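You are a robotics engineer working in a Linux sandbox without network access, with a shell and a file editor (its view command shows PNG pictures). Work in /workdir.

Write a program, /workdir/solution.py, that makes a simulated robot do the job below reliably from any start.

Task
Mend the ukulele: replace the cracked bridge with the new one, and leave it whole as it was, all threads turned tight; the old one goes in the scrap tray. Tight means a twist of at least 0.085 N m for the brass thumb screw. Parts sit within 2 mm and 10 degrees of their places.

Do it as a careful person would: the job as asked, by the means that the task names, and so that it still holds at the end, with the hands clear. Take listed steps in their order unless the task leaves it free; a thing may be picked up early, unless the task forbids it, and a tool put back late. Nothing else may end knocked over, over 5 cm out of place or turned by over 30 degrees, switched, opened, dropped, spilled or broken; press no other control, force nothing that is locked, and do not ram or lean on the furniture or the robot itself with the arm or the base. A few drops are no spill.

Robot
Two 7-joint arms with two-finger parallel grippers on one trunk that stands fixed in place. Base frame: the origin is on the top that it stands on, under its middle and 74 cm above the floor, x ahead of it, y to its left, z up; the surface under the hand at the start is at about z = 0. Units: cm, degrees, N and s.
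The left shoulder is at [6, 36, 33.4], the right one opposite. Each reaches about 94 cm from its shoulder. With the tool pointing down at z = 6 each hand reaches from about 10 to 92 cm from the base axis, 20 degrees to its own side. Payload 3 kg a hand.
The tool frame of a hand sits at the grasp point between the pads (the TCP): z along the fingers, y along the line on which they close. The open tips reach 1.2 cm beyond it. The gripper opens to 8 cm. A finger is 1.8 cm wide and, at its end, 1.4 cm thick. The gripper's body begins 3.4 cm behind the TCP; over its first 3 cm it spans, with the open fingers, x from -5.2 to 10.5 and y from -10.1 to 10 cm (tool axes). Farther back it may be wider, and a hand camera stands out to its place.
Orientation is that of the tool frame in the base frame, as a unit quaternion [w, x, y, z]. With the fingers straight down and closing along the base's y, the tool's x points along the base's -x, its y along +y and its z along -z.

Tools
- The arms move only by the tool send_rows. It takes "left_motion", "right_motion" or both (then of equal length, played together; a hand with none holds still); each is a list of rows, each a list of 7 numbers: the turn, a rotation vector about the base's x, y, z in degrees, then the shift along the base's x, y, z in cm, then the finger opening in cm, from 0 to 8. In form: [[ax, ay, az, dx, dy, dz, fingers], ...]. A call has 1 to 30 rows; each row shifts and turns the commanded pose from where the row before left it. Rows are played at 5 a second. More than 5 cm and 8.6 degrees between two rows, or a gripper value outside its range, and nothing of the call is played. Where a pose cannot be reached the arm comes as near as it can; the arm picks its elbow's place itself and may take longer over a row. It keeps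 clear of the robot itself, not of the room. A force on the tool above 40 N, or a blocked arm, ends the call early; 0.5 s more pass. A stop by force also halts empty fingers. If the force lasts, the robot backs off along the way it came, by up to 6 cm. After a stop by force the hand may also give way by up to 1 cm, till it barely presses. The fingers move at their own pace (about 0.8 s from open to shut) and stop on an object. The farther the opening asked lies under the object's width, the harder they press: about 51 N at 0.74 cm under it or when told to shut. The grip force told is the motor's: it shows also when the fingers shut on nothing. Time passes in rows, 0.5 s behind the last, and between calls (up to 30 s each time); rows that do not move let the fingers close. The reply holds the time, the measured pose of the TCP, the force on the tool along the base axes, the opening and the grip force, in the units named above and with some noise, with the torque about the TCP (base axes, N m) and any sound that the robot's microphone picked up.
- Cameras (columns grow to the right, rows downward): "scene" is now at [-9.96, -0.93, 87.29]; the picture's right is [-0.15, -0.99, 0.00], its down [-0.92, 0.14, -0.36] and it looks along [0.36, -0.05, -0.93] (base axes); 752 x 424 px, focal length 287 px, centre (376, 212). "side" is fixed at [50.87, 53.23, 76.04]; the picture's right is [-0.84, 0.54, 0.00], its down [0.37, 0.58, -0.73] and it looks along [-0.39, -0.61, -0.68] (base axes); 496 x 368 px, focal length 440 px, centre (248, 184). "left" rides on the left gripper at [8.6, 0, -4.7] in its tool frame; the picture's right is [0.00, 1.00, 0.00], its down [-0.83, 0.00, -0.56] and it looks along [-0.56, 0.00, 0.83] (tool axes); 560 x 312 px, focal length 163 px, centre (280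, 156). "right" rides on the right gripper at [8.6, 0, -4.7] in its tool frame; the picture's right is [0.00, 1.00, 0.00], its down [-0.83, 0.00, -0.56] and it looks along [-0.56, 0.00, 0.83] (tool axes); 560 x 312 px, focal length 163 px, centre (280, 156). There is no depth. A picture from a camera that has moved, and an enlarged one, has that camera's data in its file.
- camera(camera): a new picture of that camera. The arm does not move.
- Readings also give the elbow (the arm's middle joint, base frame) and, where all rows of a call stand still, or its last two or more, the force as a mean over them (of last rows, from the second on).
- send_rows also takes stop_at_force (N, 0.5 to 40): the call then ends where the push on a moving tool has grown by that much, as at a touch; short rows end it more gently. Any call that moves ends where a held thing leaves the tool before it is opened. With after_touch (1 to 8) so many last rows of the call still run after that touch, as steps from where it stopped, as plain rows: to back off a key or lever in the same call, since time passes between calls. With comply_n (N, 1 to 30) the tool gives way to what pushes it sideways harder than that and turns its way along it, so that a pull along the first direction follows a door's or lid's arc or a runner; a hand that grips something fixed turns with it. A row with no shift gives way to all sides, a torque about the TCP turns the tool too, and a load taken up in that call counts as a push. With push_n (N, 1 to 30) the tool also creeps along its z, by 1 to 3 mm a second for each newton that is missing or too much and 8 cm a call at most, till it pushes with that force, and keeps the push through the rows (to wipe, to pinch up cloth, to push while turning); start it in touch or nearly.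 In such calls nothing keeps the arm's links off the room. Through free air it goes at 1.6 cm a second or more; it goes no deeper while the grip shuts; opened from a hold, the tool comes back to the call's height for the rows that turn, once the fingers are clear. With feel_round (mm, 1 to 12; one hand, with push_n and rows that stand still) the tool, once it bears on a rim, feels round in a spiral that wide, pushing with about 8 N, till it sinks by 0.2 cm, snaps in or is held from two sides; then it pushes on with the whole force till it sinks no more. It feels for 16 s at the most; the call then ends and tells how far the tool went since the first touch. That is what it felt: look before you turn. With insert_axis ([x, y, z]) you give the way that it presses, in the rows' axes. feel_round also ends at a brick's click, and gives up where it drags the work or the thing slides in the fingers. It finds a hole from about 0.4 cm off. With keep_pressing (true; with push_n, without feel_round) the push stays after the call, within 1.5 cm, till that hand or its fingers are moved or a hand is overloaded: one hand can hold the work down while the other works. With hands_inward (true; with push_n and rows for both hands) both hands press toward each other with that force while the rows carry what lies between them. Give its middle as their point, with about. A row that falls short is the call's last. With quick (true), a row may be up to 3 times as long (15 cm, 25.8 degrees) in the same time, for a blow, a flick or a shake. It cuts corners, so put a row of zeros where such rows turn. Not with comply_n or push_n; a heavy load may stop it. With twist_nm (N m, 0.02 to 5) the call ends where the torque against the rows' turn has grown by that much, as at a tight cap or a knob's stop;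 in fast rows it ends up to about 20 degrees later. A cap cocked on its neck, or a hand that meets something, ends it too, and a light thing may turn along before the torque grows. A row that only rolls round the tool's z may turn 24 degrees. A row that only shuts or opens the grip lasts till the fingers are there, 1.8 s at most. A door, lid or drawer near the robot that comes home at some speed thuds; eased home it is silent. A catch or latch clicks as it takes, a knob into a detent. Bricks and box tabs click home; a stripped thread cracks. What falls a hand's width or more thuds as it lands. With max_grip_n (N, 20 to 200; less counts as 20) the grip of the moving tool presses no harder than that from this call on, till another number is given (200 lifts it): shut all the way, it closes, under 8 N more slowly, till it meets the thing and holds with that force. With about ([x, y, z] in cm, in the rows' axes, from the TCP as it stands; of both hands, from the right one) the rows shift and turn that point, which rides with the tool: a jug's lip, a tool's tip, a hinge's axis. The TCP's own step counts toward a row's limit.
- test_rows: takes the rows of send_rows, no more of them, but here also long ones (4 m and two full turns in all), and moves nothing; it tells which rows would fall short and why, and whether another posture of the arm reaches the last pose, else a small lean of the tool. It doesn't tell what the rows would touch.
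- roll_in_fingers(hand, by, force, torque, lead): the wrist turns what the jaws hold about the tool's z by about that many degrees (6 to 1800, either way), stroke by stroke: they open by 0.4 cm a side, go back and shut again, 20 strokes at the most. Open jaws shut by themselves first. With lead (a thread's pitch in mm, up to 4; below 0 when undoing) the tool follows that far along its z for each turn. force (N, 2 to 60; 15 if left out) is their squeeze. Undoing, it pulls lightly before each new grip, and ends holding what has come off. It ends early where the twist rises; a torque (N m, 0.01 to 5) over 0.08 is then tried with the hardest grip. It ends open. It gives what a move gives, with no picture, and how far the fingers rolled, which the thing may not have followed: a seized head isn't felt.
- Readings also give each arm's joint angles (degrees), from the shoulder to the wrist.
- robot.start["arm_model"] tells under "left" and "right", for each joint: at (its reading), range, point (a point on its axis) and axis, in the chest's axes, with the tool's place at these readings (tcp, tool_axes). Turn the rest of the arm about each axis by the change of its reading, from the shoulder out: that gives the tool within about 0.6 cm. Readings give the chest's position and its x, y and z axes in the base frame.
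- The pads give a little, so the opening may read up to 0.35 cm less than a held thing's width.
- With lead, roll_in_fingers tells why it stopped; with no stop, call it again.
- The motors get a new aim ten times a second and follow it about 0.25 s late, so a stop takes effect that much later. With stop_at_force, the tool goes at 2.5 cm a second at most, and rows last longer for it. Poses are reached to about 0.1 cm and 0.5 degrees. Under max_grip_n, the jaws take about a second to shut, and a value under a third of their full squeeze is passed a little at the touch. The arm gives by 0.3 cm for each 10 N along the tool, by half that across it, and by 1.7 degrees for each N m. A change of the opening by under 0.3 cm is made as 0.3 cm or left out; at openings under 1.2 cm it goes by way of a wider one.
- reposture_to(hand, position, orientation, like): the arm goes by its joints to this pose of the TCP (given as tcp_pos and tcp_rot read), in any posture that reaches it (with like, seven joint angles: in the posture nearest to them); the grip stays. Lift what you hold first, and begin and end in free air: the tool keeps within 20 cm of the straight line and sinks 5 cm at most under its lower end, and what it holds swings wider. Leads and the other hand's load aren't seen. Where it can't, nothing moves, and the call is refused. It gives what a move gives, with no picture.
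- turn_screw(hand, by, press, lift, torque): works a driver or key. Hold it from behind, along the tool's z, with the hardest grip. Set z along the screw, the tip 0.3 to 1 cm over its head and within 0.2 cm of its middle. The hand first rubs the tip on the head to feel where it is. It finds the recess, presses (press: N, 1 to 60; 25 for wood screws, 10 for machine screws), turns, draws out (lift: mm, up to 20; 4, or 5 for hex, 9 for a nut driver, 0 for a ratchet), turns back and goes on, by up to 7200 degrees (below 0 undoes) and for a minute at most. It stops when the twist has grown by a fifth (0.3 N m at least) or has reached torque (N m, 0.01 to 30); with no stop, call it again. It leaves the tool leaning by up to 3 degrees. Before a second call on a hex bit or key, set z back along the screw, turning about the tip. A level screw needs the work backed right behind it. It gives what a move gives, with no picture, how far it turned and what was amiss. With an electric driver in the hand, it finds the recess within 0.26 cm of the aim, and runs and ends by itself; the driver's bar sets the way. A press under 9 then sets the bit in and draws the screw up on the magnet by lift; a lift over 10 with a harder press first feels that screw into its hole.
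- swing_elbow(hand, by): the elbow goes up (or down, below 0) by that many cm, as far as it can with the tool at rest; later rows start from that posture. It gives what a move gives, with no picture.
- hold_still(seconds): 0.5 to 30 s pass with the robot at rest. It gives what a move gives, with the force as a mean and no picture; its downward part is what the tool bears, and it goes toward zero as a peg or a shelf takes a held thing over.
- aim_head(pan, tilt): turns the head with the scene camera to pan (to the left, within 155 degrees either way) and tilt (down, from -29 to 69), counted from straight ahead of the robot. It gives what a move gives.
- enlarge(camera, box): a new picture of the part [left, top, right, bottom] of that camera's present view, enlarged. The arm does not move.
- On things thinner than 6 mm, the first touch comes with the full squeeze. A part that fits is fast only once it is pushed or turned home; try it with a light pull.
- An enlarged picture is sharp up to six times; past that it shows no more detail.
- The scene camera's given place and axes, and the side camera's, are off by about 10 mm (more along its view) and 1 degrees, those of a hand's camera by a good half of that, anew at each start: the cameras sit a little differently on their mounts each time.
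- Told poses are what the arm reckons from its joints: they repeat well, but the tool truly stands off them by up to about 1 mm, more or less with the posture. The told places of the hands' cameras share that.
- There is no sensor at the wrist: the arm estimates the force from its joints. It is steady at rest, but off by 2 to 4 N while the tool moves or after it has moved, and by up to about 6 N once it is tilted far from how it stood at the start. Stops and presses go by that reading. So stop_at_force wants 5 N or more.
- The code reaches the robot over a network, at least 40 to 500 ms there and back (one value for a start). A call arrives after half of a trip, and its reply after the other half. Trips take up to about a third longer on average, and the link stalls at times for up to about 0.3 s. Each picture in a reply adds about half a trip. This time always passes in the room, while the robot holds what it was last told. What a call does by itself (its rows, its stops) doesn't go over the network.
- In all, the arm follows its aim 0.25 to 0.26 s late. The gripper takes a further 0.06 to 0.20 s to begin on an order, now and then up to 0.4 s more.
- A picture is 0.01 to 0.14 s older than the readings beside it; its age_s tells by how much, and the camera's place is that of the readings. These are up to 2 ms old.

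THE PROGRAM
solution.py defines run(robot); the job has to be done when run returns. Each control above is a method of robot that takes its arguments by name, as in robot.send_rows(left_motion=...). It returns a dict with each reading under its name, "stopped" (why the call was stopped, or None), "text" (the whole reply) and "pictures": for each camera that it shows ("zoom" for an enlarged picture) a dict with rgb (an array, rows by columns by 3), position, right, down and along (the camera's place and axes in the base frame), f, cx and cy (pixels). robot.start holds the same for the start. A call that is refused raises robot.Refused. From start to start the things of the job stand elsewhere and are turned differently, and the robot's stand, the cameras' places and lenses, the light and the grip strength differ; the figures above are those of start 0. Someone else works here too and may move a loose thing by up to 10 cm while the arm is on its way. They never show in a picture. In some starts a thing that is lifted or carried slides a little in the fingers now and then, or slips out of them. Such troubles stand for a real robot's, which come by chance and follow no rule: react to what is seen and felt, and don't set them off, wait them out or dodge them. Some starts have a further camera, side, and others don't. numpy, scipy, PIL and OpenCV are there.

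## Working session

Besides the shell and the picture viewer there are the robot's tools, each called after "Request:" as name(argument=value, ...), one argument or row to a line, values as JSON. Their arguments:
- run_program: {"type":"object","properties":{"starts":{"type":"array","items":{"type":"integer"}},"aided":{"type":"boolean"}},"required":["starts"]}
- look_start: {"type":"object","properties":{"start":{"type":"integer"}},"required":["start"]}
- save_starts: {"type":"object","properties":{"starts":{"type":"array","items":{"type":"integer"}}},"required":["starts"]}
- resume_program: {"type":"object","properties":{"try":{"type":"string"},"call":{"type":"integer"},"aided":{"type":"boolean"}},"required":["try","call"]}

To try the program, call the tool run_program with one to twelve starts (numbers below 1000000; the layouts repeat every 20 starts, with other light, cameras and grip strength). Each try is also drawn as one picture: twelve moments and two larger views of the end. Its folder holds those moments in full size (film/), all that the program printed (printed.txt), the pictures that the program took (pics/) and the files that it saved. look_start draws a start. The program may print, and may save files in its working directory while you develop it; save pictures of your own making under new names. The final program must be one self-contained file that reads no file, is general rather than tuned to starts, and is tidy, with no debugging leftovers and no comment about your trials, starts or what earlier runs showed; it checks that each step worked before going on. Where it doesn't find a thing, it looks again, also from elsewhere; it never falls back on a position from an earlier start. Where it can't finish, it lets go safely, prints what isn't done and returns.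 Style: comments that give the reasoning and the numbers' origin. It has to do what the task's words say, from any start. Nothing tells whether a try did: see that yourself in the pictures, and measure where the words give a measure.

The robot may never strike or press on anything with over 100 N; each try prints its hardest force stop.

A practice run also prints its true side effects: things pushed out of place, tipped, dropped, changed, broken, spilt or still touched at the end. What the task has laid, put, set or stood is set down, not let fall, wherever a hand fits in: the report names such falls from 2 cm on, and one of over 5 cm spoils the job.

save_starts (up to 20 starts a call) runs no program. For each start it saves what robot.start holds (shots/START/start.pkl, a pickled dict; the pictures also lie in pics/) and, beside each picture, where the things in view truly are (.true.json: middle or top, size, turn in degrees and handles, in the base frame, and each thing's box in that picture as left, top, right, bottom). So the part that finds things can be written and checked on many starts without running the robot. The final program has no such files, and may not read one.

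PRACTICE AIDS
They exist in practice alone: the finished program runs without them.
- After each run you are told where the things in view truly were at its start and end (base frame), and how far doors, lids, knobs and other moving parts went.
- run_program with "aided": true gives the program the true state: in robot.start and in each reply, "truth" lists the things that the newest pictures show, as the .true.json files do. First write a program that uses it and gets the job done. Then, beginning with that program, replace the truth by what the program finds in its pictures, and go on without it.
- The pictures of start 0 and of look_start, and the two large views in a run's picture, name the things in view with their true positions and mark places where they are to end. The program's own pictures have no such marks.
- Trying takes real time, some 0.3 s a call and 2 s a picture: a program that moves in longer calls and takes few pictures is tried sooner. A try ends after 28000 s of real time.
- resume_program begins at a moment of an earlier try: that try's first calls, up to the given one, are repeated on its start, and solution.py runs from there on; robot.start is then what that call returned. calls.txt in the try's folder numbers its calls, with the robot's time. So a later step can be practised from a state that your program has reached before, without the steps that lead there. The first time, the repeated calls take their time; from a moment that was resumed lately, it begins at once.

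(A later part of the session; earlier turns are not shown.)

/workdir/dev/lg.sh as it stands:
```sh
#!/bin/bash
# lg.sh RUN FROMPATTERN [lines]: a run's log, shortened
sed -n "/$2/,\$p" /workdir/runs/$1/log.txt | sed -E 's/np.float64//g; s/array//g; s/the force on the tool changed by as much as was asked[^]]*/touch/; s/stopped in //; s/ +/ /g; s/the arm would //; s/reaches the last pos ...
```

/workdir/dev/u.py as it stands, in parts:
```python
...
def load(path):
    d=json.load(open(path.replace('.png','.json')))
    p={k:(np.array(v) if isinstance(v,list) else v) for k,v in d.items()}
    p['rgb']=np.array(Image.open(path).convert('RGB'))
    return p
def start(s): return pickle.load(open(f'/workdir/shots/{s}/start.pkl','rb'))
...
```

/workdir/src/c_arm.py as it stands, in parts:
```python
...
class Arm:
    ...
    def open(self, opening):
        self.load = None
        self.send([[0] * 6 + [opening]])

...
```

Request:
run_program(
  starts=[20,23,28,31,34,36],
  aided=true,
)

```text
start 20: the program ran to its end; ended at 839 s after 363 calls; force stops 0; side effects: none; picture: runs/017_start20/film.png
truly, at the start (base frame, cm): new bridge middle [32.1, 17.3, 0.8], turned -45.0 degrees; cover plate middle [22.0, -2.0, 6.6], turned -90.0 degrees; brass thumb screw middle [22.0, 5.3, 6.2], turned -90.0 degrees; brass thumb screw middle [22.0, -9.3, 6.2], turned -90.0 degrees; cracked bridge middle [22.0, -2.0, 5.8], turned -90.0 degrees; scrap tray top [14.0, -25.5, 0.4], turned 90.0 degrees; resonator leaflet middle [50.5, -17.6, 13.3], turned -95.0 degrees; pickup leaflet middle [52.9, 50.0, 13.3], turned -90.0 degrees; duster middle [43.9, -64.2, 2.5], its own corners [[45.2, -54.6, 0.1], [40.9, -63.3, 0.1], [43.8, -70.8, 0.1],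 [42.8, -60.4, 4.2]], 16% lying open; black screw coil middle [32.5, 39.0, 0.6], turned -90.0 degrees; polish bottle middle [27.5, -53.5, 4.1], turned -90.0 degrees
truly, at the end (base frame, cm): new bridge middle [32.1, 17.3, 0.8], turned -45.0 degrees; cover plate middle [38.0, 10.5, 1.1], turned 115.0 degrees; brass thumb screw middle [16.0, 18.6, 1.6], turned 120.0 degrees; brass thumb screw middle [16.0, 14.6, 1.6], turned 101.0 degrees; cracked bridge middle [22.0, -1.9, 5.8], turned -90.0 degrees; scrap tray top [14.0, -25.5, 0.4], turned 90.0 degrees
Could not take off the cover plate: Failed('the right arm did not get through (out of reach)')
Could not take off the cover plate: Failed('the cover plate could not be picked up')
Could not take off the cover plate: Failed('the cover plate could not be picked up')
Not done: take off the cover plate; put the cracked bridge in the scrap tray; seat the new bridge; put the cover plate on; start the neck screw; start the tail screw; tighten the tail screw; tighten the neck screw

start 23: the program ran to its end; ended at 835 s after 338 calls; force stops 0; side effects: none; picture: runs/017_start23/film.png
truly, at the start (base frame, cm): new bridge middle [27.7, 20.9, 0.8], turned 159.0 degrees; cover plate middle [22.0, 3.0, 6.6], turned -90.0 degrees; brass thumb screw middle [22.0, 10.3, 6.2], turned -90.0 degrees; brass thumb screw middle [22.0, -4.3, 6.2], turned -90.0 degrees; cracked bridge middle [22.0, 3.0, 5.8], turned -90.0 degrees; scrap tray top [14.0, -20.5, 0.4], turned 90.0 degrees; resonator leaflet middle [46.0, 6.8, 13.3], turned -95.0 degrees; pickup leaflet middle [52.8, 55.0, 13.3], turned -90.0 degrees; black screw coil middle [32.5, 44.0, 0.6], turned -90.0 degrees; open nickel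 cover middle [33.0, 55.0, 0.9], turned -90.0 degrees
truly, at the end (base frame, cm): new bridge middle [22.0, 2.9, 5.8], turned 88.0 degrees; cover plate middle [22.0, 2.8, 6.6], turned 90.0 degrees; brass thumb screw middle [22.0, 10.1, 6.2], turned 49.0 degrees; brass thumb screw middle [22.0, -4.5, 6.2], turned 87.0 degrees; cracked bridge middle [13.0, -18.3, 1.2], turned -57.0 degrees; scrap tray top [14.0, -20.5, 0.4], turned 90.0 degrees

start 28: the program ran to its end; ended at 970 s after 373 calls; force stops 0; side effects: none; picture: runs/017_start28/film.png
truly, at the start (base frame, cm): new bridge middle [33.9, 12.9, 0.8], turned -128.0 degrees; cover plate middle [32.0, -2.0, 6.6], turned -90.0 degrees; brass thumb screw middle [32.0, 5.3, 6.2], turned -90.0 degrees; brass thumb screw middle [32.0, -9.3, 6.2], turned -90.0 degrees; cracked bridge middle [32.0, -2.0, 5.8], turned -90.0 degrees; scrap tray top [24.0, -25.5, 0.4], turned 90.0 degrees; resonator leaflet middle [61.6, -0.2, 13.3], turned -92.0 degrees; black screw coil middle [42.5, 39.0, 0.6], turned -90.0 degrees; pickup leaflet middle [62.9, 50.0, 13.3], turned -90.0 degrees; polish bottle middle [37.5, -53.5, 4.1], turned -90.0 degrees; resonator ukulele middle [32.0, -17.7, 3.9], turned -90.0 degrees; duster middle [53.9, -64.3, 2.5], its own corners [[55.1, -54.6, 0.1], [50.9, -63.3, 0.1], [53.8, -70.9, 0.1], [52.7, -60.4, 4.2]], 16% lying open; open nickel cover middle [43.0, 50.0, 0.9], turned -90.0 degrees; oil vial middle [31.0, -54.5, 3.0], turned -90.0 degrees; pickup base plate middle [34.1, 48.7, 2.4], turned -90.0 degrees
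truly, at the end (base frame, cm): new bridge middle [32.0, -2.3, 5.8], turned -90.0 degrees; cover plate middle [31.9, -2.3, 6.6], turned -91.0 degrees; brass thumb screw middle [32.1, 5.1, 6.2], turned 62.0 degrees; brass thumb screw middle [31.9, -9.5, 6.2], turned 57.0 degrees; cracked bridge middle [22.9, -25.5, 1.2], turned -59.0 degrees; scrap tray top [24.0, -25.5, 0.4], turned 90.0 degrees; resonator ukulele middle [31.8, -17.9, 3.9], turned -91.0 degrees; scrap tray middle [24.0, -25.5, 1.1], turned -90.0 degrees; resonator leaflet middle [61.6, -0.2, 13.3], turned -92.0 degrees; pole slug middle [30.0, 31.1, 1.0], turned -90.0 degrees; pole slug middle [34.0, 31.1, 1.0], turned -90.0 degrees; polish bottle middle [37.5, -53.5, 4.1], turned -90.0 degrees; pole slug middle [34.0, 34.5, 1.0], turned -90.0 degrees
Could not tighten the neck screw: Failed('a thumb screw does not get tight')
Could not tighten the neck screw: Failed('a thumb screw does not get tight')
Could not tighten the neck screw: Failed('a thumb screw does not get tight')
Not done: tighten the neck screw

start 31: the program ran to its end; ended at 826 s after 365 calls; force stops 0; side effects: none; picture: runs/017_start31/film.png
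truly, at the start (base frame, cm): new bridge middle [42.0, 17.2, 0.8], turned 131.0 degrees; cover plate middle [27.0, 3.0, 6.6], turned -90.0 degrees; brass thumb screw middle [27.0, 10.3, 6.2], turned -90.0 degrees; brass thumb screw middle [27.0, -4.3, 6.2], turned -90.0 degrees; scrap tray top [19.0, -20.5, 0.4], turned 90.0 degrees; resonator leaflet middle [48.3, -10.5, 13.3], turned -92.0 degrees; pickup leaflet middle [57.9, 55.0, 13.3], turned -90.0 degrees; resonator ukulele middle [27.0, -12.7, 3.9], turned -90.0 degrees; black screw coil middle [37.5, 44.0, 0.6], turned -90.0 degrees
truly, at the end (base frame, cm): new bridge middle [27.0, 2.9, 5.8], turned 91.0 degrees; cover plate middle [27.1, 2.8, 6.6], turned -91.0 degrees; brass thumb screw middle [27.2, 10.2, 6.2], turned 102.0 degrees; brass thumb screw middle [27.0, -4.4, 6.2], turned 47.0 degrees; cracked bridge middle [18.0, -18.2, 1.2], turned -52.0 degrees; scrap tray top [19.0, -20.5, 0.4], turned 90.0 degrees

start 34: the program ran to its end; ended at 9 s after 5 calls; force stops 3, the hardest at 55 N; side effects: none; picture: runs/017_start34/film.png
truly, at the start (base frame, cm): new bridge middle [23.4, 12.9, 0.8], turned 97.0 degrees; cover plate middle [22.0, -2.0, 6.6], turned -90.0 degrees; brass thumb screw middle [22.0, 5.3, 6.2], turned -90.0 degrees; brass thumb screw middle [22.0, -9.3, 6.2], turned -90.0 degrees; cracked bridge middle [22.0, -2.0, 5.8], turned -90.0 degrees; scrap tray top [14.0, -25.5, 0.4], turned 90.0 degrees; resonator leaflet middle [46.6, -6.6, 13.3], turned -102.0 degrees; resonator ukulele middle [22.0, -17.7, 3.9], turned -90.0 degrees
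truly, at the end (base frame, cm): new bridge middle [23.4, 12.9, 0.8], turned 97.0 degrees; cover plate middle [22.0, -2.0, 6.6], turned -90.0 degrees; brass thumb screw middle [22.0, 5.3, 6.2], turned -90.0 degrees; brass thumb screw middle [22.0, -9.3, 6.2], turned -90.0 degrees; cracked bridge middle [22.0, -2.0, 5.8], turned -90.0 degrees; scrap tray top [14.0, -25.5, 0.4], turned 90.0 degrees; resonator leaflet middle [46.6, -6.6, 13.3], turned -102.0 degrees
Could not find the ukulele and its parts: Failed('the left arm did not get through (stopped (left hand): the force on the tool passed its limit at 40 N (the readings are from after the stop); the commanded pose is now the measured one)')
Could not find the ukulele and its parts: Failed('the left arm did not get through (stopped (left hand): the force on the tool passed its limit at 40 N (the readings are from after the stop); the commanded pose is now the measured one)')
Could not find the ukulele and its parts: Failed('the left arm did not get through (stopped (left hand): the force on the tool passed its limit at 55 N (the readings are from after the stop); the commanded pose is now the measured one)')
Not done: find the ukulele and its parts; take out the tail screw; take out the neck screw; take off the cover plate; put the cracked bridge in the scrap tray; seat the new bridge; put the cover plate on; start the neck screw; start the tail screw; tighten the tail screw; tighten the neck screw

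start 36: the program ran to its end; ended at 855 s after 334 calls; force stops 0; side effects: none; picture: runs/017_start36/film.png
truly, at the start (base frame, cm): new bridge middle [44.3, 22.3, 0.8], turned -37.0 degrees; cover plate middle [32.0, -2.0, 6.6], turned -90.0 degrees; brass thumb screw middle [32.0, 5.3, 6.2], turned -90.0 degrees; brass thumb screw middle [32.0, -9.3, 6.2], turned -90.0 degrees; cracked bridge middle [32.0, -2.0, 5.8], turned -90.0 degrees; scrap tray top [24.0, -25.5, 0.4], turned 90.0 degrees; resonator leaflet middle [56.1, -4.5, 13.3], turned -96.0 degrees; polish bottle middle [37.5, -53.5, 4.1], turned -90.0 degrees; duster middle [53.9, -64.2, 2.5], its own corners [[55.2, -54.6, 0.1], [50.9, -63.3, 0.1], [53.8, -70.8, 0.1], [52.8, -60.4, 4.2]], 16% lying open; oil vial middle [31.0, -54.5, 3.0], turned -90.0 degrees; black screw coil middle [42.5, 39.0, 0.6], turned -90.0 degrees; scrap tray middle [24.0, -25.5, 1.1], turned -90.0 degrees; pickup leaflet middle [62.9, 50.0, 13.3], turned -90.0 degrees; resonator ukulele middle [32.0, -17.7, 3.9], turned -90.0 degrees
truly, at the end (base frame, cm): new bridge middle [32.1, -2.2, 5.8], turned 88.0 degrees; cover plate middle [32.1, -2.1, 6.6], turned -92.0 degrees; brass thumb screw middle [32.3, 5.2, 6.2], turned 60.0 degrees; brass thumb screw middle [31.9, -9.4, 6.2], turned 66.0 degrees; cracked bridge middle [22.9, -25.5, 1.2], turned -68.0 degrees; scrap tray top [24.0, -25.5, 0.4], turned 90.0 degrees
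```

```bash
cd /workdir; for r in runs/017*; do echo $r; grep -E "XXXX" $r/log.txt | cut -c1-220; grep STEP $r/log.txt | tail -1; done
```

```text
runs/017_start20
389#163 XXXX Failed('the right arm did not get through (out of reach)') ['take_off_plate', 'approach', 'move']
610#264 XXXX Failed('the cover plate could not be picked up') ['take_off_plate', 'pick']
836#363 XXXX Failed('the cover plate could not be picked up') ['take_off_plate', 'pick']
332#136 #### STEP take off the cover plate
runs/017_start23
775#316 #### STEP tighten the neck screw
runs/017_start28
866#337 XXXX Failed('a thumb screw does not get tight') ['tighten']
918#355 XXXX Failed('a thumb screw does not get tight') ['tighten']
970#373 XXXX Failed('a thumb screw does not get tight') ['tighten']
788#315 #### STEP tighten the neck screw
runs/017_start31
761#342 #### STEP tighten the neck screw
runs/017_start34
6#3 XXXX Failed('the left arm did not get through (stopped (left hand): the force on the tool passed its limit at 40 N (the readings are from after the stop); the commanded pose is now the measured one)') ['prepare', 'ta
7#4 XXXX Failed('the left arm did not get through (stopped (left hand): the force on the tool passed its limit at 40 N (the readings are from after the stop); the commanded pose is now the measured one)') ['prepare', 'ta
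9#5 XXXX Failed('the left arm did not get through (stopped (left hand): the force on the tool passed its limit at 55 N (the readings are from after the stop); the commanded pose is now the measured one)') ['prepare', 'ta
0#0 #### STEP find the ukulele and its parts
runs/017_start36
778#310 #### STEP tighten the neck screw
```

View /workdir/runs/017_start34/film.png

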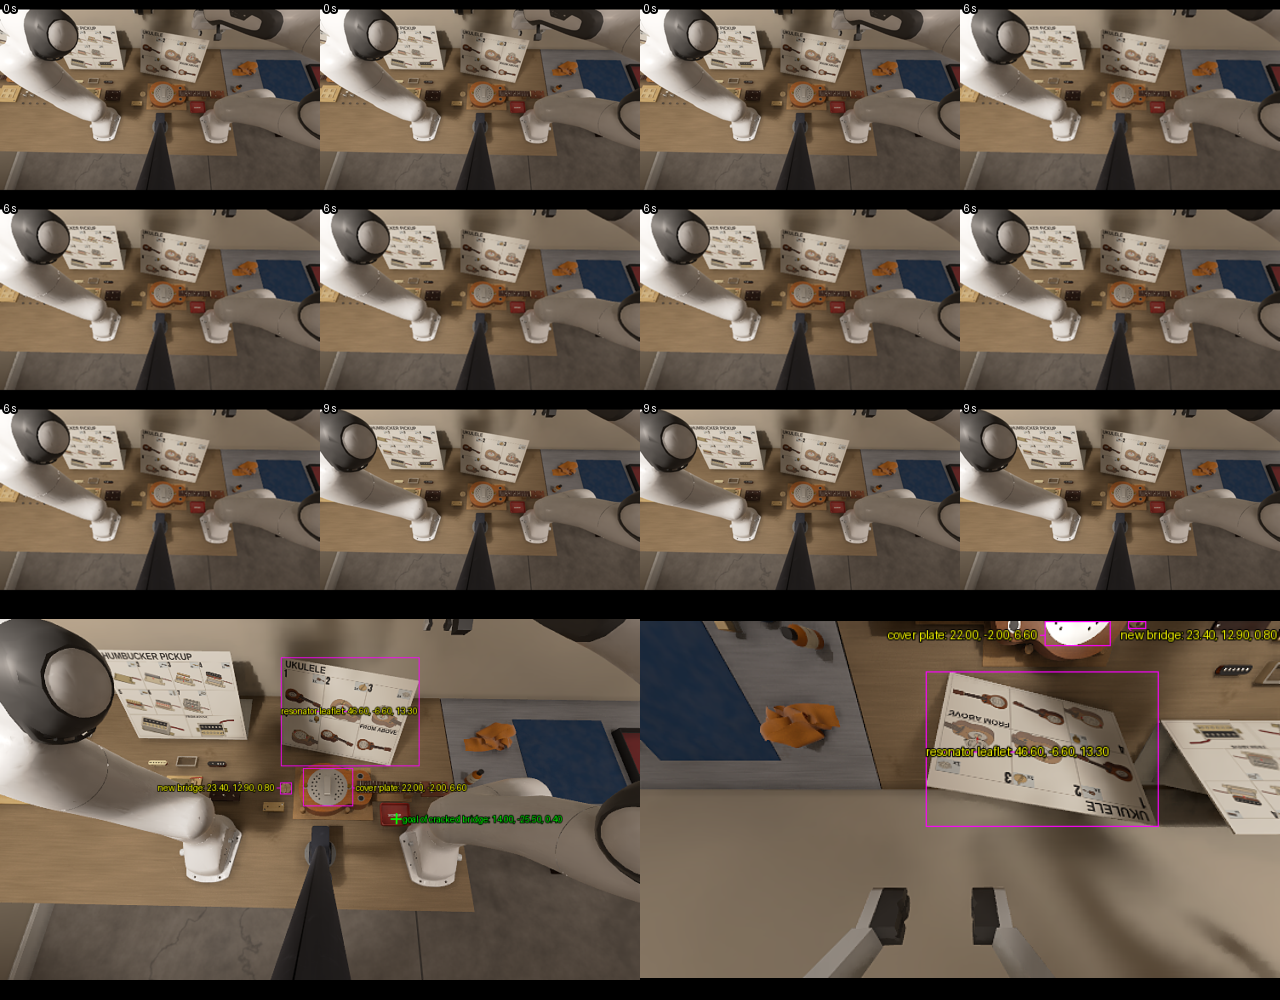

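```bash
cd /workdir/dev; cut -c1-300 ../runs/017_start34/log.txt | grep -v XXXX; cat ../runs/017_start34/calls.txt; ./lg.sh 017_start20 "STEP take off" 48
```

```text
0#0 #### STEP find the ukulele and its parts
0#0 == prepare cpu0
6#3   ! reposture_to ['stopped (left hand): the force on the tool passed its limit at 40 N (the readings are from after the stop); th'] [60.04, 15.39, 50.46] [-0.9, 0.3, 0.2] 2.97
6#3 == prepare cpu1
7#4   ! reposture_to ['stopped (left hand): the force on the tool passed its limit at 40 N (the readings are from after the stop); th'] [60.22, 18.37, 52.09] [-2.8, -1.4, 1.4] 2.97
7#4 == prepare cpu1
9#5   ! reposture_to ['stopped (left hand): the force on the tool passed its limit at 55 N (the readings are from after the stop); th'] [60.55, 24.62, 54.88] [-1.0, 0.3, 0.4] 2.97
1 1.9 s send_rows
2 4.0 s send_rows
3 5.6 s reposture_to
4 7.2 s reposture_to
5 8.9 s reposture_to
332#136 #### STEP take off the cover plate
332#136 == take_off_plate cpu38
332#136 == survey new bridge scrap tray cpu38
343#144 find_leaflets (['[ 50.92 -17.4 0. ] y-4.1 t0.0'], [])
343#145 m069_BRIDGE r 1.0 ly [31.81 17.34 0. ] y45.6 t0.0 s0.80 ([32.1, 17.3, 0.8], -45.0, 0)
343#146 m070_TRAY r 1.0 ly [ 14.4 -25.76 0. ] y0.6 t0.0 s0.52
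343#147 resting_places (8, [([ 3.97, 13.36, 0. ]), ([ 3.97, 14.86, 0. ]), ([ 5.47, 16.36, 0. ])])
343#147 == pick cover plate cpu60
374#150 approach (0, 'right', ([21.9 , -2. , 12.86]), ([180., -0., 0., 0.]), [74, -4, -9, 161, -2, 24, -113])
374#151 m071_PLATE r 1.5 ly [21.97 -1.98 6.3 ] y-0.4 t0.0 s0.97 ([22.1, -2.0, 6.6], -90.0, 0)
377#153 m072_PLATE r 0.4 ly [21.99 -1.98 6.3 ] y-0.4 t0.0 s0.94 ([22.1, -2.0, 6.6], -90.0, 0)
380#155 shut (([21.99, -1.95, 7.82]), 2.13, 37.7)
382#157 short: short: row 5 (row 5: meet the robot's body; short by 2.2 cm and 7.0 degrees; no clear posture reaches the last pos
382#158 short: short: row 3 (row 3: meet the robot's body; short by 1.7 cm and 4.0 degrees; no clear posture reaches the last pos
382#159 short: short: row 3 (row 3: meet the robot's body; short by 0.8 cm and 1.0 degrees; no clear posture reaches the last pos
382#160 short: short: row 5 (row 5: meet the robot's body; short by 1.0 cm and 3.0 degrees; another posture of the arm reaches th
382#161 short: short: row 5 (row 5: meet the robot's body; short by 1.1 cm and 4.0 degrees; another posture of the arm reaches th
389#163 XXXX Failed('the right arm did not get through (out of reach)') ['take_off_plate', 'approach', 'move']
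389#163 == take_off_plate cpu62
389#163 == survey new bridge scrap tray cpu62
401#171 find_leaflets (['[ 50.92 -17.41 0. ] y-4.2 t0.0'], [])
401#172 m074_BRIDGE r 1.0 ly [31.81 17.34 0. ] y45.7 t0.0 s0.79 ([32.1, 17.3, 0.8], -45.0, 0)
401#173 m075_TRAY r 1.0 ly [ 14.4 -25.76 0. ] y0.5 t0.0 s0.51
401#174 resting_places (7, [([ 3.97, 13.36, 0. ]), ([ 3.97, 14.86, 0. ]), ([ 5.47, 16.36, 0. ])])
401#174 == pick cover plate cpu78
428#177 approach (0, 'right', ([21.87, -2.13, 12.86]), ([180., -0., -0., 0.]), [74, -4, -9, 161, -3, 24, -113])
428#178 m076_PLATE r 1.5 ly [20.57 -2.09 6.3 ] y2.3 t0.0 s0.13
428#179 m077_PLATE r 4 ly [23.95 0.42 6.3 ] y58.6 t0.0 s0.18
433#180 == survey cover plate cpu82
445#188 find_leaflets (['[ 51.09 -17.48 0. ] y-4.7 t0.0'], [])
445#189 m079_PLATE r 1.0 ly [38.22 10.67 0.8 ] y25.6 t0.0 s0.89 ([38.0, 10.5, 1.1], 115.0, 180)
458#192 approach (3, 'right', ([38.32, 10.72, 7.55]), ([205., 6., -13., 0.]), [60, 26, -6, 130, -24, 12, -127])
458#193 m080_PLATE r 1.5 ly [37.89 10.54 0.8 ] y21.5 t0.0 s0.19 ([38.0, 10.5, 1.1], 115.0, 180)
458#194 m081_PLATE r 4 ly [37.88 10.3 0.8 ] y22.2 t0.0 s0.28 ([38.0, 10.5, 1.1], 115.0, 180)
463#195 == survey cover plate cpu89
475#203 find_leaflets (['[ 51.08 -17.47 0. ] y-4.6 t0.0'], [])
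475#204 m083_PLATE r 1.0 ly [38.22 10.67 0.8 ] y25.6 t0.0 s0.89 ([38.0, 10.5, 1.1], 115.0, 180)
490#207 approach (3, 'right', ([38.11, 10.69, 7.63]), ([205., 6., -14., 0.]), [60, 26, -6, 130, -26, 11, -126])
490#208 m084_PLATE r 1.5 ly [37.91 10.56 0.8 ] y21.0 t0.0 s0.20 ([38.0, 10.5, 1.1], 115.0, 180)
490#209 m085_PLATE r 4 ly [37.86 10.24 0.8 ] y22.4 t0.0 s0.27 ([38.0, 10.5, 1.1], 115.0, 180)
497#210 == survey cover plate cpu100
510#218 find_leaflets (['[ 51.09 -17.47 0. ] y-4.6 t0.0'], [])
510#219 m087_PLATE r 1.0 ly [38.22 10.67 0.8 ] y25.6 t0.0 s0.88 ([38.0, 10.5, 1.1], 115.0, 180)
523#222 approach (3, 'right', ([38.34, 10.69, 7.41]), ([205., 7., -13., 0.]), [60, 26, -6, 130, -24, 11, -127])
523#223 m088_PLATE r 1.5 ly [37.89 10.31 0.8 ] y22.3 t0.0 s0.21 ([38.0, 10.5, 1.1], 115.0, 180)
523#224 m089_PLATE r 4 ly [37.9 10.34 0.8 ] y21.9 t0.0 s0.27 ([38.0, 10.5, 1.1], 115.0, 180)
529#225 == survey cover plate cpu108
542#233 find_leaflets (['[ 51.09 -17.48 0. ] y-4.6 t0.0'], [])
```

```bash
cd /workdir/dev; ./lg.sh 017_start28 "STEP seat the" 130 | grep -v -E "short|EAR_ROUND|touch|STEP" | cut -c1-140 | head -90; python3 - <<'E'
import pickle,numpy as np
A=[]
for s in range(20):
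    st=pickle.load(open(f'/workdir/shots/{s}/start.pkl','rb'));A.append(st['left_tcp_pos']+st['right_tcp_pos']+st['left_tcp_rot'])
print(np.min(A,0),np.max(A,0))
E
```

```text
490#187 == seat_new_bridge cpu80
490#187 == pick new bridge cpu80
508#194 approach (2, 'right', ([33.68, 12.92, 6.88]), ([53., -0., -0., -0.]), [55, 28, 5, 124, -6, 28, 12])
508#195 m080_BRIDGE r 1.5 ly [33.86 12.9 0. ] y-37.8 t0.0 s0.71 ([33.9, 12.9, 0.8], -128.0, 0)
511#197 m081_BRIDGE r 0.4 ly [33.81 12.86 0. ] y-36.9 t0.0 s0.50 ([33.9, 12.9, 0.8], -128.0, 0)
515#199 shut (([33.8 , 12.82, 1.89]), 3.63, 30.3)
518#201 approach (0, 'right', ([31.9 , -2.13, 13.93]), ([90., 0., 0., 0.]), [41, 1, 12, 152, 0, 28, -38])
518#202 m082_WELL r 0.8 ly [31.9 -2.08 6.3 ] y0.6 t0.0 s0.71
520#204 m083_BRIDGE r 1.0 free [31.89 -1.93 6.11] y-0.9 t0.5 s0.76 ([31.9, -2.0, 6.9], -90.0, 0)
520#204 measure_load (([-0.14, 0.02, 1.89]), ([0.31, 0.16, 1.21]))
526#208 line_up [ 0.06 -0.04 0.44]
528#209 set_down ((0.01), '[31.86 -2.11 5.01] y0.4 t0.3')
531#212 m084_WELL r 0.6 ly [31.87 -2.07 6.3 ] y0.5 t0.0 s0.90
531#213 m085_BRIDGE r 0.6 ly [31.87 -2.1 5. ] y1.0 t0.0 s0.70 ([31.9, -2.1, 5.8], -89.0, 0)
531#213 == put_on_plate cpu82
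531#213 == pick cover plate cpu82
536#215 approach (0, 'right', ([15.26, 14.92, 7.37]), ([60., -0., -0., -0.]), [62, 23, 16, 133, -15, 26, 31])
536#216 m086_PLATE r 1.5 ly [15.31 14.96 0.8 ] y-120.5 t0.0 s0.98 ([15.3, 15.0, 1.1], 149.0, 0)
539#218 m087_PLATE r 0.4 ly [15.33 14.96 0.8 ] y-120.5 t0.0 s0.96 ([15.3, 15.0, 1.1], 149.0, 0)
543#220 shut (([15.33, 14.96, 2.32]), 2.11, 35.2)
548#222 approach (0, 'right', ([31.83, -2.01, 9.37]), ([180., -0., 0., 0.]), [21, 10, 29, 151, -14, 21, -117])
548#223 m088_PLATE r 1.0 free [31.78 -2.01 7.83] y0.2 t0.3 s0.85 ([31.8, -2.0, 8.2], -90.0, 0)
548#223 measure_load (([-0.03, -0.01, 1.52]), ([-0.1 , -0.06, -0.42]))
554#227 line_up [-0.06 -0.04 0.82]
557#228 set_down ((-0.0), '[31.84 -2.09 6.3 ] y0.2 t0.2')
560#231 m089_PLATE r 0.6 free [31.81 -2.11 6.28] y0.1 t0.2 s0.98 ([31.8, -2.1, 6.6], -90.0, 0)
560#231 == start_screw -1 cpu83
560#231 == pick thumb screw cpu83
564#233 approach (0, 'right', ([25.97, 14.58, 8.02]), ([90., -0., 0., -0.]), [50, 25, 18, 128, -15, 29, -11])
564#234 m090_HEAD r 1.5 ly [26.02 14.56 1.6 ] y-0.0 t0.0 s0.85 ([26.0, 14.6, 1.6], 105.0, 0)
567#236 m091_HEAD r 0.4 ly [26.01 14.52 1.6 ] y6.0 t0.0 s0.77 ([26.0, 14.6, 1.6], 105.0, 0)
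571#238 shut (([26.03, 14.47, 3.07]), 1.29, 26.7)
577#241 approach (0, 'right', ([31.79, -9.49, 10.36]), ([90., 0., 0., -0.]), [27, 0, 18, 162, 0, 18, -45])
578#243 m092_SCREW r 1.0 free [31.76 -9.26 8.09] y0.2 t0.3 s0.86 ([31.8, -9.2, 8.1], 100.0, 0)
578#243 measure_load (([-0.07, 0.01, 1.47]), ([ 0.06, -0.07, -6.1 ]))
578#244 m093_EAR_HOLE r 0.5 ly [31.8 -9.45 6.3 ] y-179.9 t0.0 s0.83
584#248 line_up [-0.07 -0.08 0.69]
587#249 set_down ((-0.03), '[31.91 -9.43 6.79] y6.4 t0.2')
590#253 m095_HEAD r 0.8 lev [31.88 -9.49 6.79] y-0.0 t0.0 s0.87 ([32.0, -9.4, 6.7], 30.0, 0)
590#253 screw_height 0.555
645#264 m097_HEAD r 0.8 lev [31.86 -9.57 6.45] y-0.0 t0.0 s0.85 ([31.9, -9.5, 6.4], 38.0, 0)
645#264 screw_height 0.241
645#264 == start_screw 1 cpu85
645#264 == pick thumb screw cpu85
649#266 approach (0, 'right', ([26. , 18.28, 7.95]), ([90., -0., -0., 0.]), [47, 31, 22, 120, -21, 33, -6])
649#267 m098_HEAD r 1.5 ly [26.02 18.34 1.6 ] y-0.0 t0.0 s0.85 ([26.1, 18.4, 1.6], 100.0, 0)
652#269 m099_HEAD r 0.4 ly [26.02 18.3 1.6 ] y-6.0 t0.0 s0.86 ([26.1, 18.4, 1.6], 100.0, 0)
656#271 shut (([26.01, 18.28, 3.06]), 1.29, 25.7)
661#274 approach (0, 'right', ([31.7 , 5.2 , 10.17]), ([90., 0., 0., 0.]), [32, 16, 24, 140, -15, 26, -21])
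662#276 m100_SCREW r 1.0 free [31.81 5.22 8.2 ] y-0.0 t0.5 s0.85 ([31.8, 5.3, 8.2], 106.0, 0)
662#276 measure_load (([-0.01, 0.02, 1.46]), ([ 0.35, 0.31, -4.07]))
662#277 m101_EAR_HOLE r 0.5 ly [31.95 4.95 6.3 ] y-0.3 t0.0 s0.94
667#281 line_up [ 0.02 -0. 0.74]
670#282 set_down ((-0.02), '[31.99 4.98 6.8 ] y3.9 t0.2')
674#286 m103_HEAD r 0.8 lev [31.9 5.03 6.81] y-0.0 t0.0 s0.85 ([32.0, 5.1, 6.7], 35.0, 0)
674#286 screw_height 0.489
728#296 m105_HEAD r 0.8 lev [31.87 5.02 6.51] y-0.0 t0.0 s0.88 ([32.0, 5.1, 6.4], 72.0, 0)
728#296 screw_height 0.193
728#296 == tighten 1 cpu86
730#298 approach (0, 'right', ([31.91, 5. , 10.01]), ([20., 0., -0., 0.]), [44, 15, 13, 140, -8, 25, 44])
731#300 m107_HEAD r 0.8 lev [31.86 5.01 6.5 ] y-0.0 t0.0 s0.83 ([32.0, 5.1, 6.4], 72.0, 0)
731#300 screw_height 0.19
782#311 shut (([31.89, 4.97, 7.74]), 1.25, 51.8)
783#312 ! send_rows ['row 2 (right hand): the torque grew by the amount asked; the commanded pose is now the measured one'] [31.89, 4.96, 7.
784#313 bears_twist True
788#315 m109_HEAD r 0.8 lev [31.76 5.06 6.31] y-0.0 t0.0 s0.86 ([31.9, 5.1, 6.2], 63.0, 0)
788#315 screw_height 0.052
788#315 == tighten -1 cpu86
791#317 approach (0, 'right', ([31.72, -9.6 , 10.03]), ([20., -0., -0., 0.]), [36, 1, 10, 162, -1, 17, 26])
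792#319 m111_HEAD r 0.8 lev [31.89 -9.52 6.47] y-0.0 t0.0 s0.81 ([32.0, -9.5, 6.4], 38.0, 0)
792#319 screw_height 0.26
860#333 shut (([31.92, -9.51, 7.77]), 1.25, 51.8)
861#334 ! send_rows ['row 2 (right hand): the torque grew by the amount asked; the commanded pose is now the measured one'] [31.92, -9.5, 7.
863#335 bears_twist True
866#337 m113_HEAD r 0.8 lev [31.9 -9.56 6.29] y-0.0 t0.0 s0.86 ([31.9, -9.5, 6.2], 60.0, 0)
866#337 screw_height 0.126
866#337 XXXX Failed('a thumb screw does not get tight') ['tighten']
866#337 == tighten -1 cpu86
869#339 approach (0, 'right', ([31.78, -9.67, 9.98]), ([20., 0., 0., -0.]), [35, 1, 10, 162, 0, 17, 25])
870#341 m115_HEAD r 0.8 lev [31.9 -9.55 6.29] y-0.0 t0.0 s0.81 ([31.9, -9.5, 6.2], 60.0, 0)
870#341 screw_height 0.122
912#351 shut (([31.9 , -9.52, 7.74]), 1.25, 52.1)
914#352 ! send_rows ['row 2 (right hand): the torque grew by the amount asked; the commanded pose is now the measured one'] [31.9, -9.52, 7.
915#353 bears_twist True
918#355 m117_HEAD r 0.8 lev [31.87 -9.56 6.29] y-0.0 t0.0 s0.84 ([31.9, -9.5, 6.2], 58.0, 0)
918#355 screw_height 0.122
918#355 XXXX Failed('a thumb screw does not get tight') ['tighten']
918#355 == tighten -1 cpu86
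921#357 approach (0, 'right', ([31.75, -9.61, 9.99]), ([20., 0., 0., 0.]), [35, 1, 11, 162, 0, 17, 26])
922#359 m119_HEAD r 0.8 lev [31.86 -9.56 6.3 ] y-0.0 t0.0 s0.81 ([31.9, -9.5, 6.2], 58.0, 0)
[ 4.740e+01  8.210e+00  2.695e+01  4.462e+01 -3.918e+01  2.636e+01
 -1.000e-03 -1.000e-03  1.000e+00 -2.000e-03] [ 6.388e+01  3.510e+01  3.682e+01  6.355e+01 -1.467e+01  3.710e+01
  1.000e-03  1.000e-03  1.000e+00  1.000e-03]
```

```bash
cd /workdir; grep -h "HEAD r 0.8 lev" runs/01[57]*/log.txt | sed -E 's/.*lev \[ *[-0-9.]+ +[-0-9.]+ +([0-9.]+) *\].* s([0-9.]+) \(\[[^,]*,[^,]*, ([0-9.]+)\].*/\3 \1/' | sort | awk '{a[$1]=a[$1]" "$2} END{for(k in a) print k":"a[k]}' | sort; for s in 23 31 36; do echo $s; sed -n '/STEP start the neck/,$p' runs/017_start$s/log.txt | grep -E "SCREW|lev|bears|set_down" | sed -E 's/^[^ ]+ +(m[0-9]+_)?//; s/ r .* s0\.[0-9]+//; s/np.float64//' | tr '\n' ';' | sed 's/  */ /g'; echo; done; for s in 23 31 36; do dev/lg.sh 017_start$s "STEP take off" 200 | grep -E "resting|approach|set_down|measure_load|BRIDGE r 0.6|PLATE r 0.6|TRAY" | head -22 | cut -c1-130; done
```

```text
6.2: 6.29 6.29 6.29 6.29 6.29 6.29 6.3 6.3 6.3 6.3 6.3 6.31 6.31 6.31 6.31 6.31 6.32 6.32 6.32 6.32 6.32 6.33 6.33 6.34 6.34 6.34 6.35 6.35 6.36 6.36
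6.4: 6.45 6.46 6.47 6.47 6.49 6.49 6.5 6.5 6.5 6.5 6.5 6.51 6.51 6.51 6.52 6.52
6.7: 6.76 6.78 6.79 6.79 6.79 6.79 6.79 6.79 6.8 6.8 6.8 6.8 6.8 6.81 6.81 6.81 6.81 6.81 6.82 6.82 6.82 6.82 6.83 6.83 6.84 6.85
23
SCREW ([22.0, -4.5, 8.2], 124.0, 0);set_down ((-0.04), '[21.88 -4.47 6.78] y-0.6 t0.2');HEAD ([22.0, -4.5, 6.7], 54.0, 0);HEAD ([22.0, -4.5, 6.4], 88.0, 0);SCREW ([21.9, 10.1, 8.0], 89.0, 0);set_down ((-0.07), '[21.89 10.13 6.75] y2.5 t0.1');HEAD ([21.9, 10.2, 6.7], 18.0, 0);HEAD ([21.9, 10.1, 6.4], 31.0, 0);HEAD ([21.9, 10.1, 6.4], 31.0, 0);bears_twist True;HEAD ([21.9, 10.1, 6.2], 49.0, 0);HEAD ([22.0, -4.5, 6.4], 88.0, 0);bears_twist True;HEAD ([22.0, -4.5, 6.2], 87.0, 0);
31
SCREW ([27.0, -4.5, 8.2], 86.0, 0);set_down ((0.35), '[27.18 -4.37 7.17] y-10.3 t0.2');SCREW ([27.1, -4.5, 8.2], 87.0, 0);set_down ((-0.02), '[27.04 -4.35 6.8 ] y-10.5 t0.3');HEAD ([27.0, -4.4, 6.7], 17.0, 0);HEAD ([27.0, -4.5, 6.4], 40.0, 0);SCREW ([27.0, 10.0, 8.2], 148.0, 0);set_down ((0.36), '[26.96 10.14 7.18] y7.7 t0.2');SCREW ([26.9, 9.9, 8.1], 148.0, 1);set_down ((-0.04), '[26.92 10.21 6.78] y7.7 t0.2');HEAD ([26.9, 10.1, 6.7], 74.0, 0);HEAD ([26.9, 10.1, 6.4], 105.0, 0);HEAD ([26.9, 10.1, 6.4], 105.0, 0);bears_twist True;HEAD ([26.9, 10.1, 6.2], 103.0, 0);HEAD ([27.0, -4.5, 6.4], 40.0, 0);bears_twist True;HEAD ([27.0, -4.4, 6.2], 47.0, 0);
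36
SCREW ([32.0, -9.2, 8.2], 104.0, 0);set_down ((-0.06), '[31.92 -9.28 6.76] y-6.3 t0.3');HEAD ([31.9, -9.3, 6.7], 33.0, 0);HEAD ([31.9, -9.4, 6.4], 64.0, 0);SCREW ([31.9, 5.3, 8.1], 101.0, 0);set_down ((-0.03), '[32.15 5.17 6.79] y7.6 t0.0');HEAD ([32.1, 5.2, 6.7], 30.0, 0);HEAD ([32.2, 5.2, 6.4], 73.0, 0);HEAD ([32.2, 5.2, 6.4], 73.0, 0);bears_twist True;HEAD ([32.2, 5.2, 6.2], 61.0, 0);HEAD ([31.9, -9.4, 6.4], 64.0, 0);bears_twist True;HEAD ([31.9, -9.4, 6.2], 66.0, 0);
366#145 m069_TRAY r 1.0 ly [ 13.93 -20.45 0. ] y-0.5 t0.0 s0.67
366#146 resting_places (5, [([ 2.46, 13.93, 0. ]), ([ 3.96, 16.93, 0. ]), ([ 2.46, 15.43, 0. ])])
400#149 approach (0, 'right', ([21.89, 2.81, 12.92]), ([180., -0., 0., 0.]), [71, 2, -4, 153, 0, 26, -113])
417#162 approach (1, 'right', ([ 2.5 , 13.94, 4.96]), ([90., -0., 0., 0.]), [32, 46, 57, 130, -64, 42, 46])
417#163 measure_load (([0.04, 0.03, 1.63]), ([-0.05, -0.22, -0.08]))
425#164 set_down ((-0.03), '[ 2.44 13.95 0.77] y-89.8 t0.2')
450#174 approach (0, 'left', ([22.03, 2.92, 14.02]), ([-180., 0., -0., -0.]), [74, -8, -11, 162, -4, 26, -113])
452#177 approach (0, 'left', ([22.01, 2.92, 11.81]), ([-180., -0., -0., -0.]), [75, -3, -11, 162, -2, 21, -115])
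466#185 approach (910, 'left', ([ 12.89, -18.21, 12.49]), ([-147., -6., -3., 0.]), [91, 17, -8, 133, -1, 24, -62])
466#186 m077_TRAY r 1.5 ly [ 14. -20.56 0. ] y0.0 t0.0 s0.89 ([14.0, -20.5, 1.1], -90.0, 0)
500#199 approach (5, 'right', ([27.82, 20.83, 7.03]), ([249., 18., -7., 0.]), [66, 32, 2, 126, -11, 2, -171])
512#206 approach (0, 'right', ([22. , 2.95, 13.9 ]), ([180., 0., -20., -0.]), [108, 0, -39, 153, -46, 26, -70])
514#209 measure_load (([-0.63, 0.12, 1.83]), ([ 0.34, -0.2 , -1.13]))
520#212 set_down ((0.02), '[21.88 2.79 5.02] y0.0 t0.3')
523#216 m084_BRIDGE r 0.6 ly [21.91 2.83 5. ] y-1.2 t0.0 s0.82 ([21.9, 2.9, 5.8], 89.0, 0)
531#219 approach (1, 'right', ([ 2.4 , 13.91, 7.21]), ([270., 0., -0., 0.]), [30, 42, 60, 132, -61, 42, -135])
543#226 approach (0, 'right', ([21.92, 2.87, 9.36]), ([180., -0., 0., 0.]), [-3, 22, 63, 149, -45, 28, -81])
543#227 measure_load (([0.08, 0.04, 1.48]), ([-0.16, -0. , 0.2 ]))
551#231 set_down ((0.0), '[21.93 2.83 6.3 ] y-179.7 t0.1')
554#234 m088_PLATE r 0.6 free [21.94 2.8 6.32] y0.4 t0.1 s0.97 ([21.9, 2.9, 6.6], 90.0, 0)
558#236 approach (0, 'right', ([15.96, 19.43, 7.99]), ([90., -0., 0., -0.]), [42, 33, 36, 122, -34, 35, 13])
571#244 approach (0, 'right', ([21.97, -4.55, 10.25]), ([90., -0., -0., 0.]), [10, -3, 55, 165, 7, 17, -32])
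341#143 m069_TRAY r 1.0 ly [ 18.99 -20.41 0. ] y-0.4 t0.0 s0.91
341#144 resting_places (4, [([ 7.65, 12.47, 0. ]), ([ 7.65, 13.97, 0. ]), ([ 7.65, 15.47, 0. ])])
372#147 approach (0, 'right', ([27.09, 3.09, 12.71]), ([180., -0., 0., 0.]), [66, 5, -4, 148, 1, 27, -118])
387#155 approach (0, 'right', ([ 7.55, 12.38, 4.73]), ([61., -0., 0., 0.]), [54, 27, 29, 137, -34, 23, 52])
387#156 measure_load (([-0.03, -0.02, 1.46]), ([-0.46, -0.11, -0.04]))
394#157 set_down ((0.01), '[ 7.64 12.48 0.81] y-120.2 t0.4')
415#167 approach (0, 'left', ([27.15, 3.12, 13.98]), ([-180., 0., 0., 0.]), [70, -4, -14, 158, -2, 27, -121])
417#170 approach (0, 'left', ([26.88, 3.01, 11.86]), ([-180., 0., -0., -0.]), [71, 0, -13, 158, -1, 22, -121])
430#178 approach (1754, 'left', ([ 17.79, -18.08, 12.57]), ([-142., -5., -5., 0.]), [91, 18, -12, 131, 0, 25, -63])
430#179 m077_TRAY r 1.5 ly [ 18.93 -20.6 0. ] y0.4 t0.0 s0.77 ([19.0, -20.5, 1.1], -90.0, 0)
457#192 approach (None, 'right', ([31.98, -2.71, 44.27]), ([52., 0., -0., -0.]), [50, -25, 2, 128, 1, 77, -1])
471#199 approach (10, 'left', ([42.34, 17.28, 7.02]), ([-49., -9., -8., 0.]), [41, 13, -4, 154, 63, 4, -75])
480#206 approach (0, 'left', ([26.91, 3.02, 14.07]), ([-89., -12., -0., 0.]), [64, -6, -4, 163, 26, 12, -54])
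482#209 measure_load (([0.38, 0.01, 1.91]), ([1.11, 0.06, 1.91]))
488#214 set_down ((0.07), '[26.95 2.9 5.07] y0.4 t0.2')
491#218 m084_BRIDGE r 0.6 ly [26.93 2.88 5. ] y3.1 t0.0 s0.69 ([26.9, 3.0, 5.8], 93.0, 0)
506#225 approach (0, 'right', ([ 7.58, 12.49, 7.26]), ([59., -0., 0., -0.]), [51, 23, 33, 138, -30, 26, 50])
518#232 approach (0, 'right', ([26.98, 2.93, 9.43]), ([180., 0., -0., -0.]), [1, 20, 54, 146, -39, 27, -91])
518#233 measure_load (([0. , 0.05, 1.48]), ([-0.4 , -0.11, -0.03]))
525#238 set_down ((0.04), '[26.96 2.87 6.34] y0.5 t0.1')
528#241 m088_PLATE r 0.6 free [27.01 2.9 6.34] y0.3 t0.3 s0.97 ([27.0, 2.8, 6.6], -89.0, 0)
532#243 approach (0, 'right', ([21.11, 19.42, 8. ]), ([90., 0., 0., -0.]), [41, 33, 32, 120, -30, 34, 5])
368#143 m069_TRAY r 1.0 ly [ 24.18 -25.6 0. ] y0.3 t0.0 s0.88
368#144 resting_places (17, [([14.01, 13.39, 0. ]), ([12.51, 11.89, 0. ]), ([14.01, 14.89, 0. ])])
403#147 approach (0, 'right', ([31.98, -1.98, 12.7 ]), ([180., -0., 0., -0.]), [64, 3, -12, 151, 2, 26, -129])
418#155 approach (0, 'right', ([14.02, 13.39, 4.77]), ([60., 0., 0., -0.]), [93, 25, -10, 136, 13, 20, 11])
418#156 measure_load (([-0.1 , 0.02, 1.46]), ([ 0.35, -0.11, 0.52]))
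425#157 set_down ((0.01), '[14.09 13.56 0.81] y-120.7 t0.1')
447#167 approach (0, 'left', ([32.03, -1.85, 13.94]), ([-180., -0., 0., 0.]), [63, 5, -7, 145, 2, 29, -125])
450#170 approach (0, 'left', ([31.93, -1.95, 11.89]), ([-180., -0., 0., 0.]), [62, 9, -6, 145, 2, 26, -126])
464#178 approach (2095, 'left', ([ 23.02, -23.35, 12.47]), ([-149., -6., -3., -0.]), [82, 26, -8, 118, 3, 29, -76])
464#179 m077_TRAY r 1.5 ly [ 23.86 -25.55 0. ] y-0.2 t0.0 s0.79 ([24.0, -25.5, 1.1], -90.0, 0)
470#181 approach (1978, 'left', ([ 22.77, -25.37, 12.41]), ([-159., -5., -5., -0.]), [84, 29, -9, 113, 1, 32, -83])
470#182 m078_TRAY r 1.5 ly [ 23.89 -25.35 0. ] y-0.0 t0.0 s0.61 ([24.0, -25.5, 1.1], -90.0, 0)
502#194 approach (3, 'right', ([44.29, 22.32, 6.88]), ([-37., -0., -0., 0.]), [56, 46, 2, 90, -2, 44, 94])
514#201 approach (0, 'right', ([31.97, -1.93, 13.91]), ([90., 0., 0., 0.]), [28, 1, 25, 151, -1, 28, -37])
517#204 measure_load (([-0.11, 0.01, 1.85]), ([ 0.33, -0.11, 1.06]))
523#207 set_down ((-0.01), '[32.05 -1.9 4.99] y-179.4 t0.1')
526#211 m085_BRIDGE r 0.6 ly [32.08 -1.99 5. ] y0.5 t0.0 s0.79 ([32.1, -2.0, 5.8], 90.0, 0)
530#213 approach (0, 'right', ([14.08, 13.52, 7.31]), ([60., 0., 0., 0.]), [54, 23, 24, 136, -22, 25, 36])
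543#220 approach (0, 'right', ([31.95, -2.06, 9.33]), ([180., -0., 0., -0.]), [9, 12, 39, 150, -21, 22, -112])
543#221 measure_load (([0.07, 0. , 1.47]), ([ 0.1 , 0.06, -0.56]))
551#226 set_down ((0.0), '[32.03 -1.98 6.3 ] y0.4 t0.1')
554#229 m089_PLATE r 0.6 free [32.01 -1.98 6.3 ] y-0.1 t0.1 s0.96 ([32.0, -2.0, 6.6], -90.0, 0)
```

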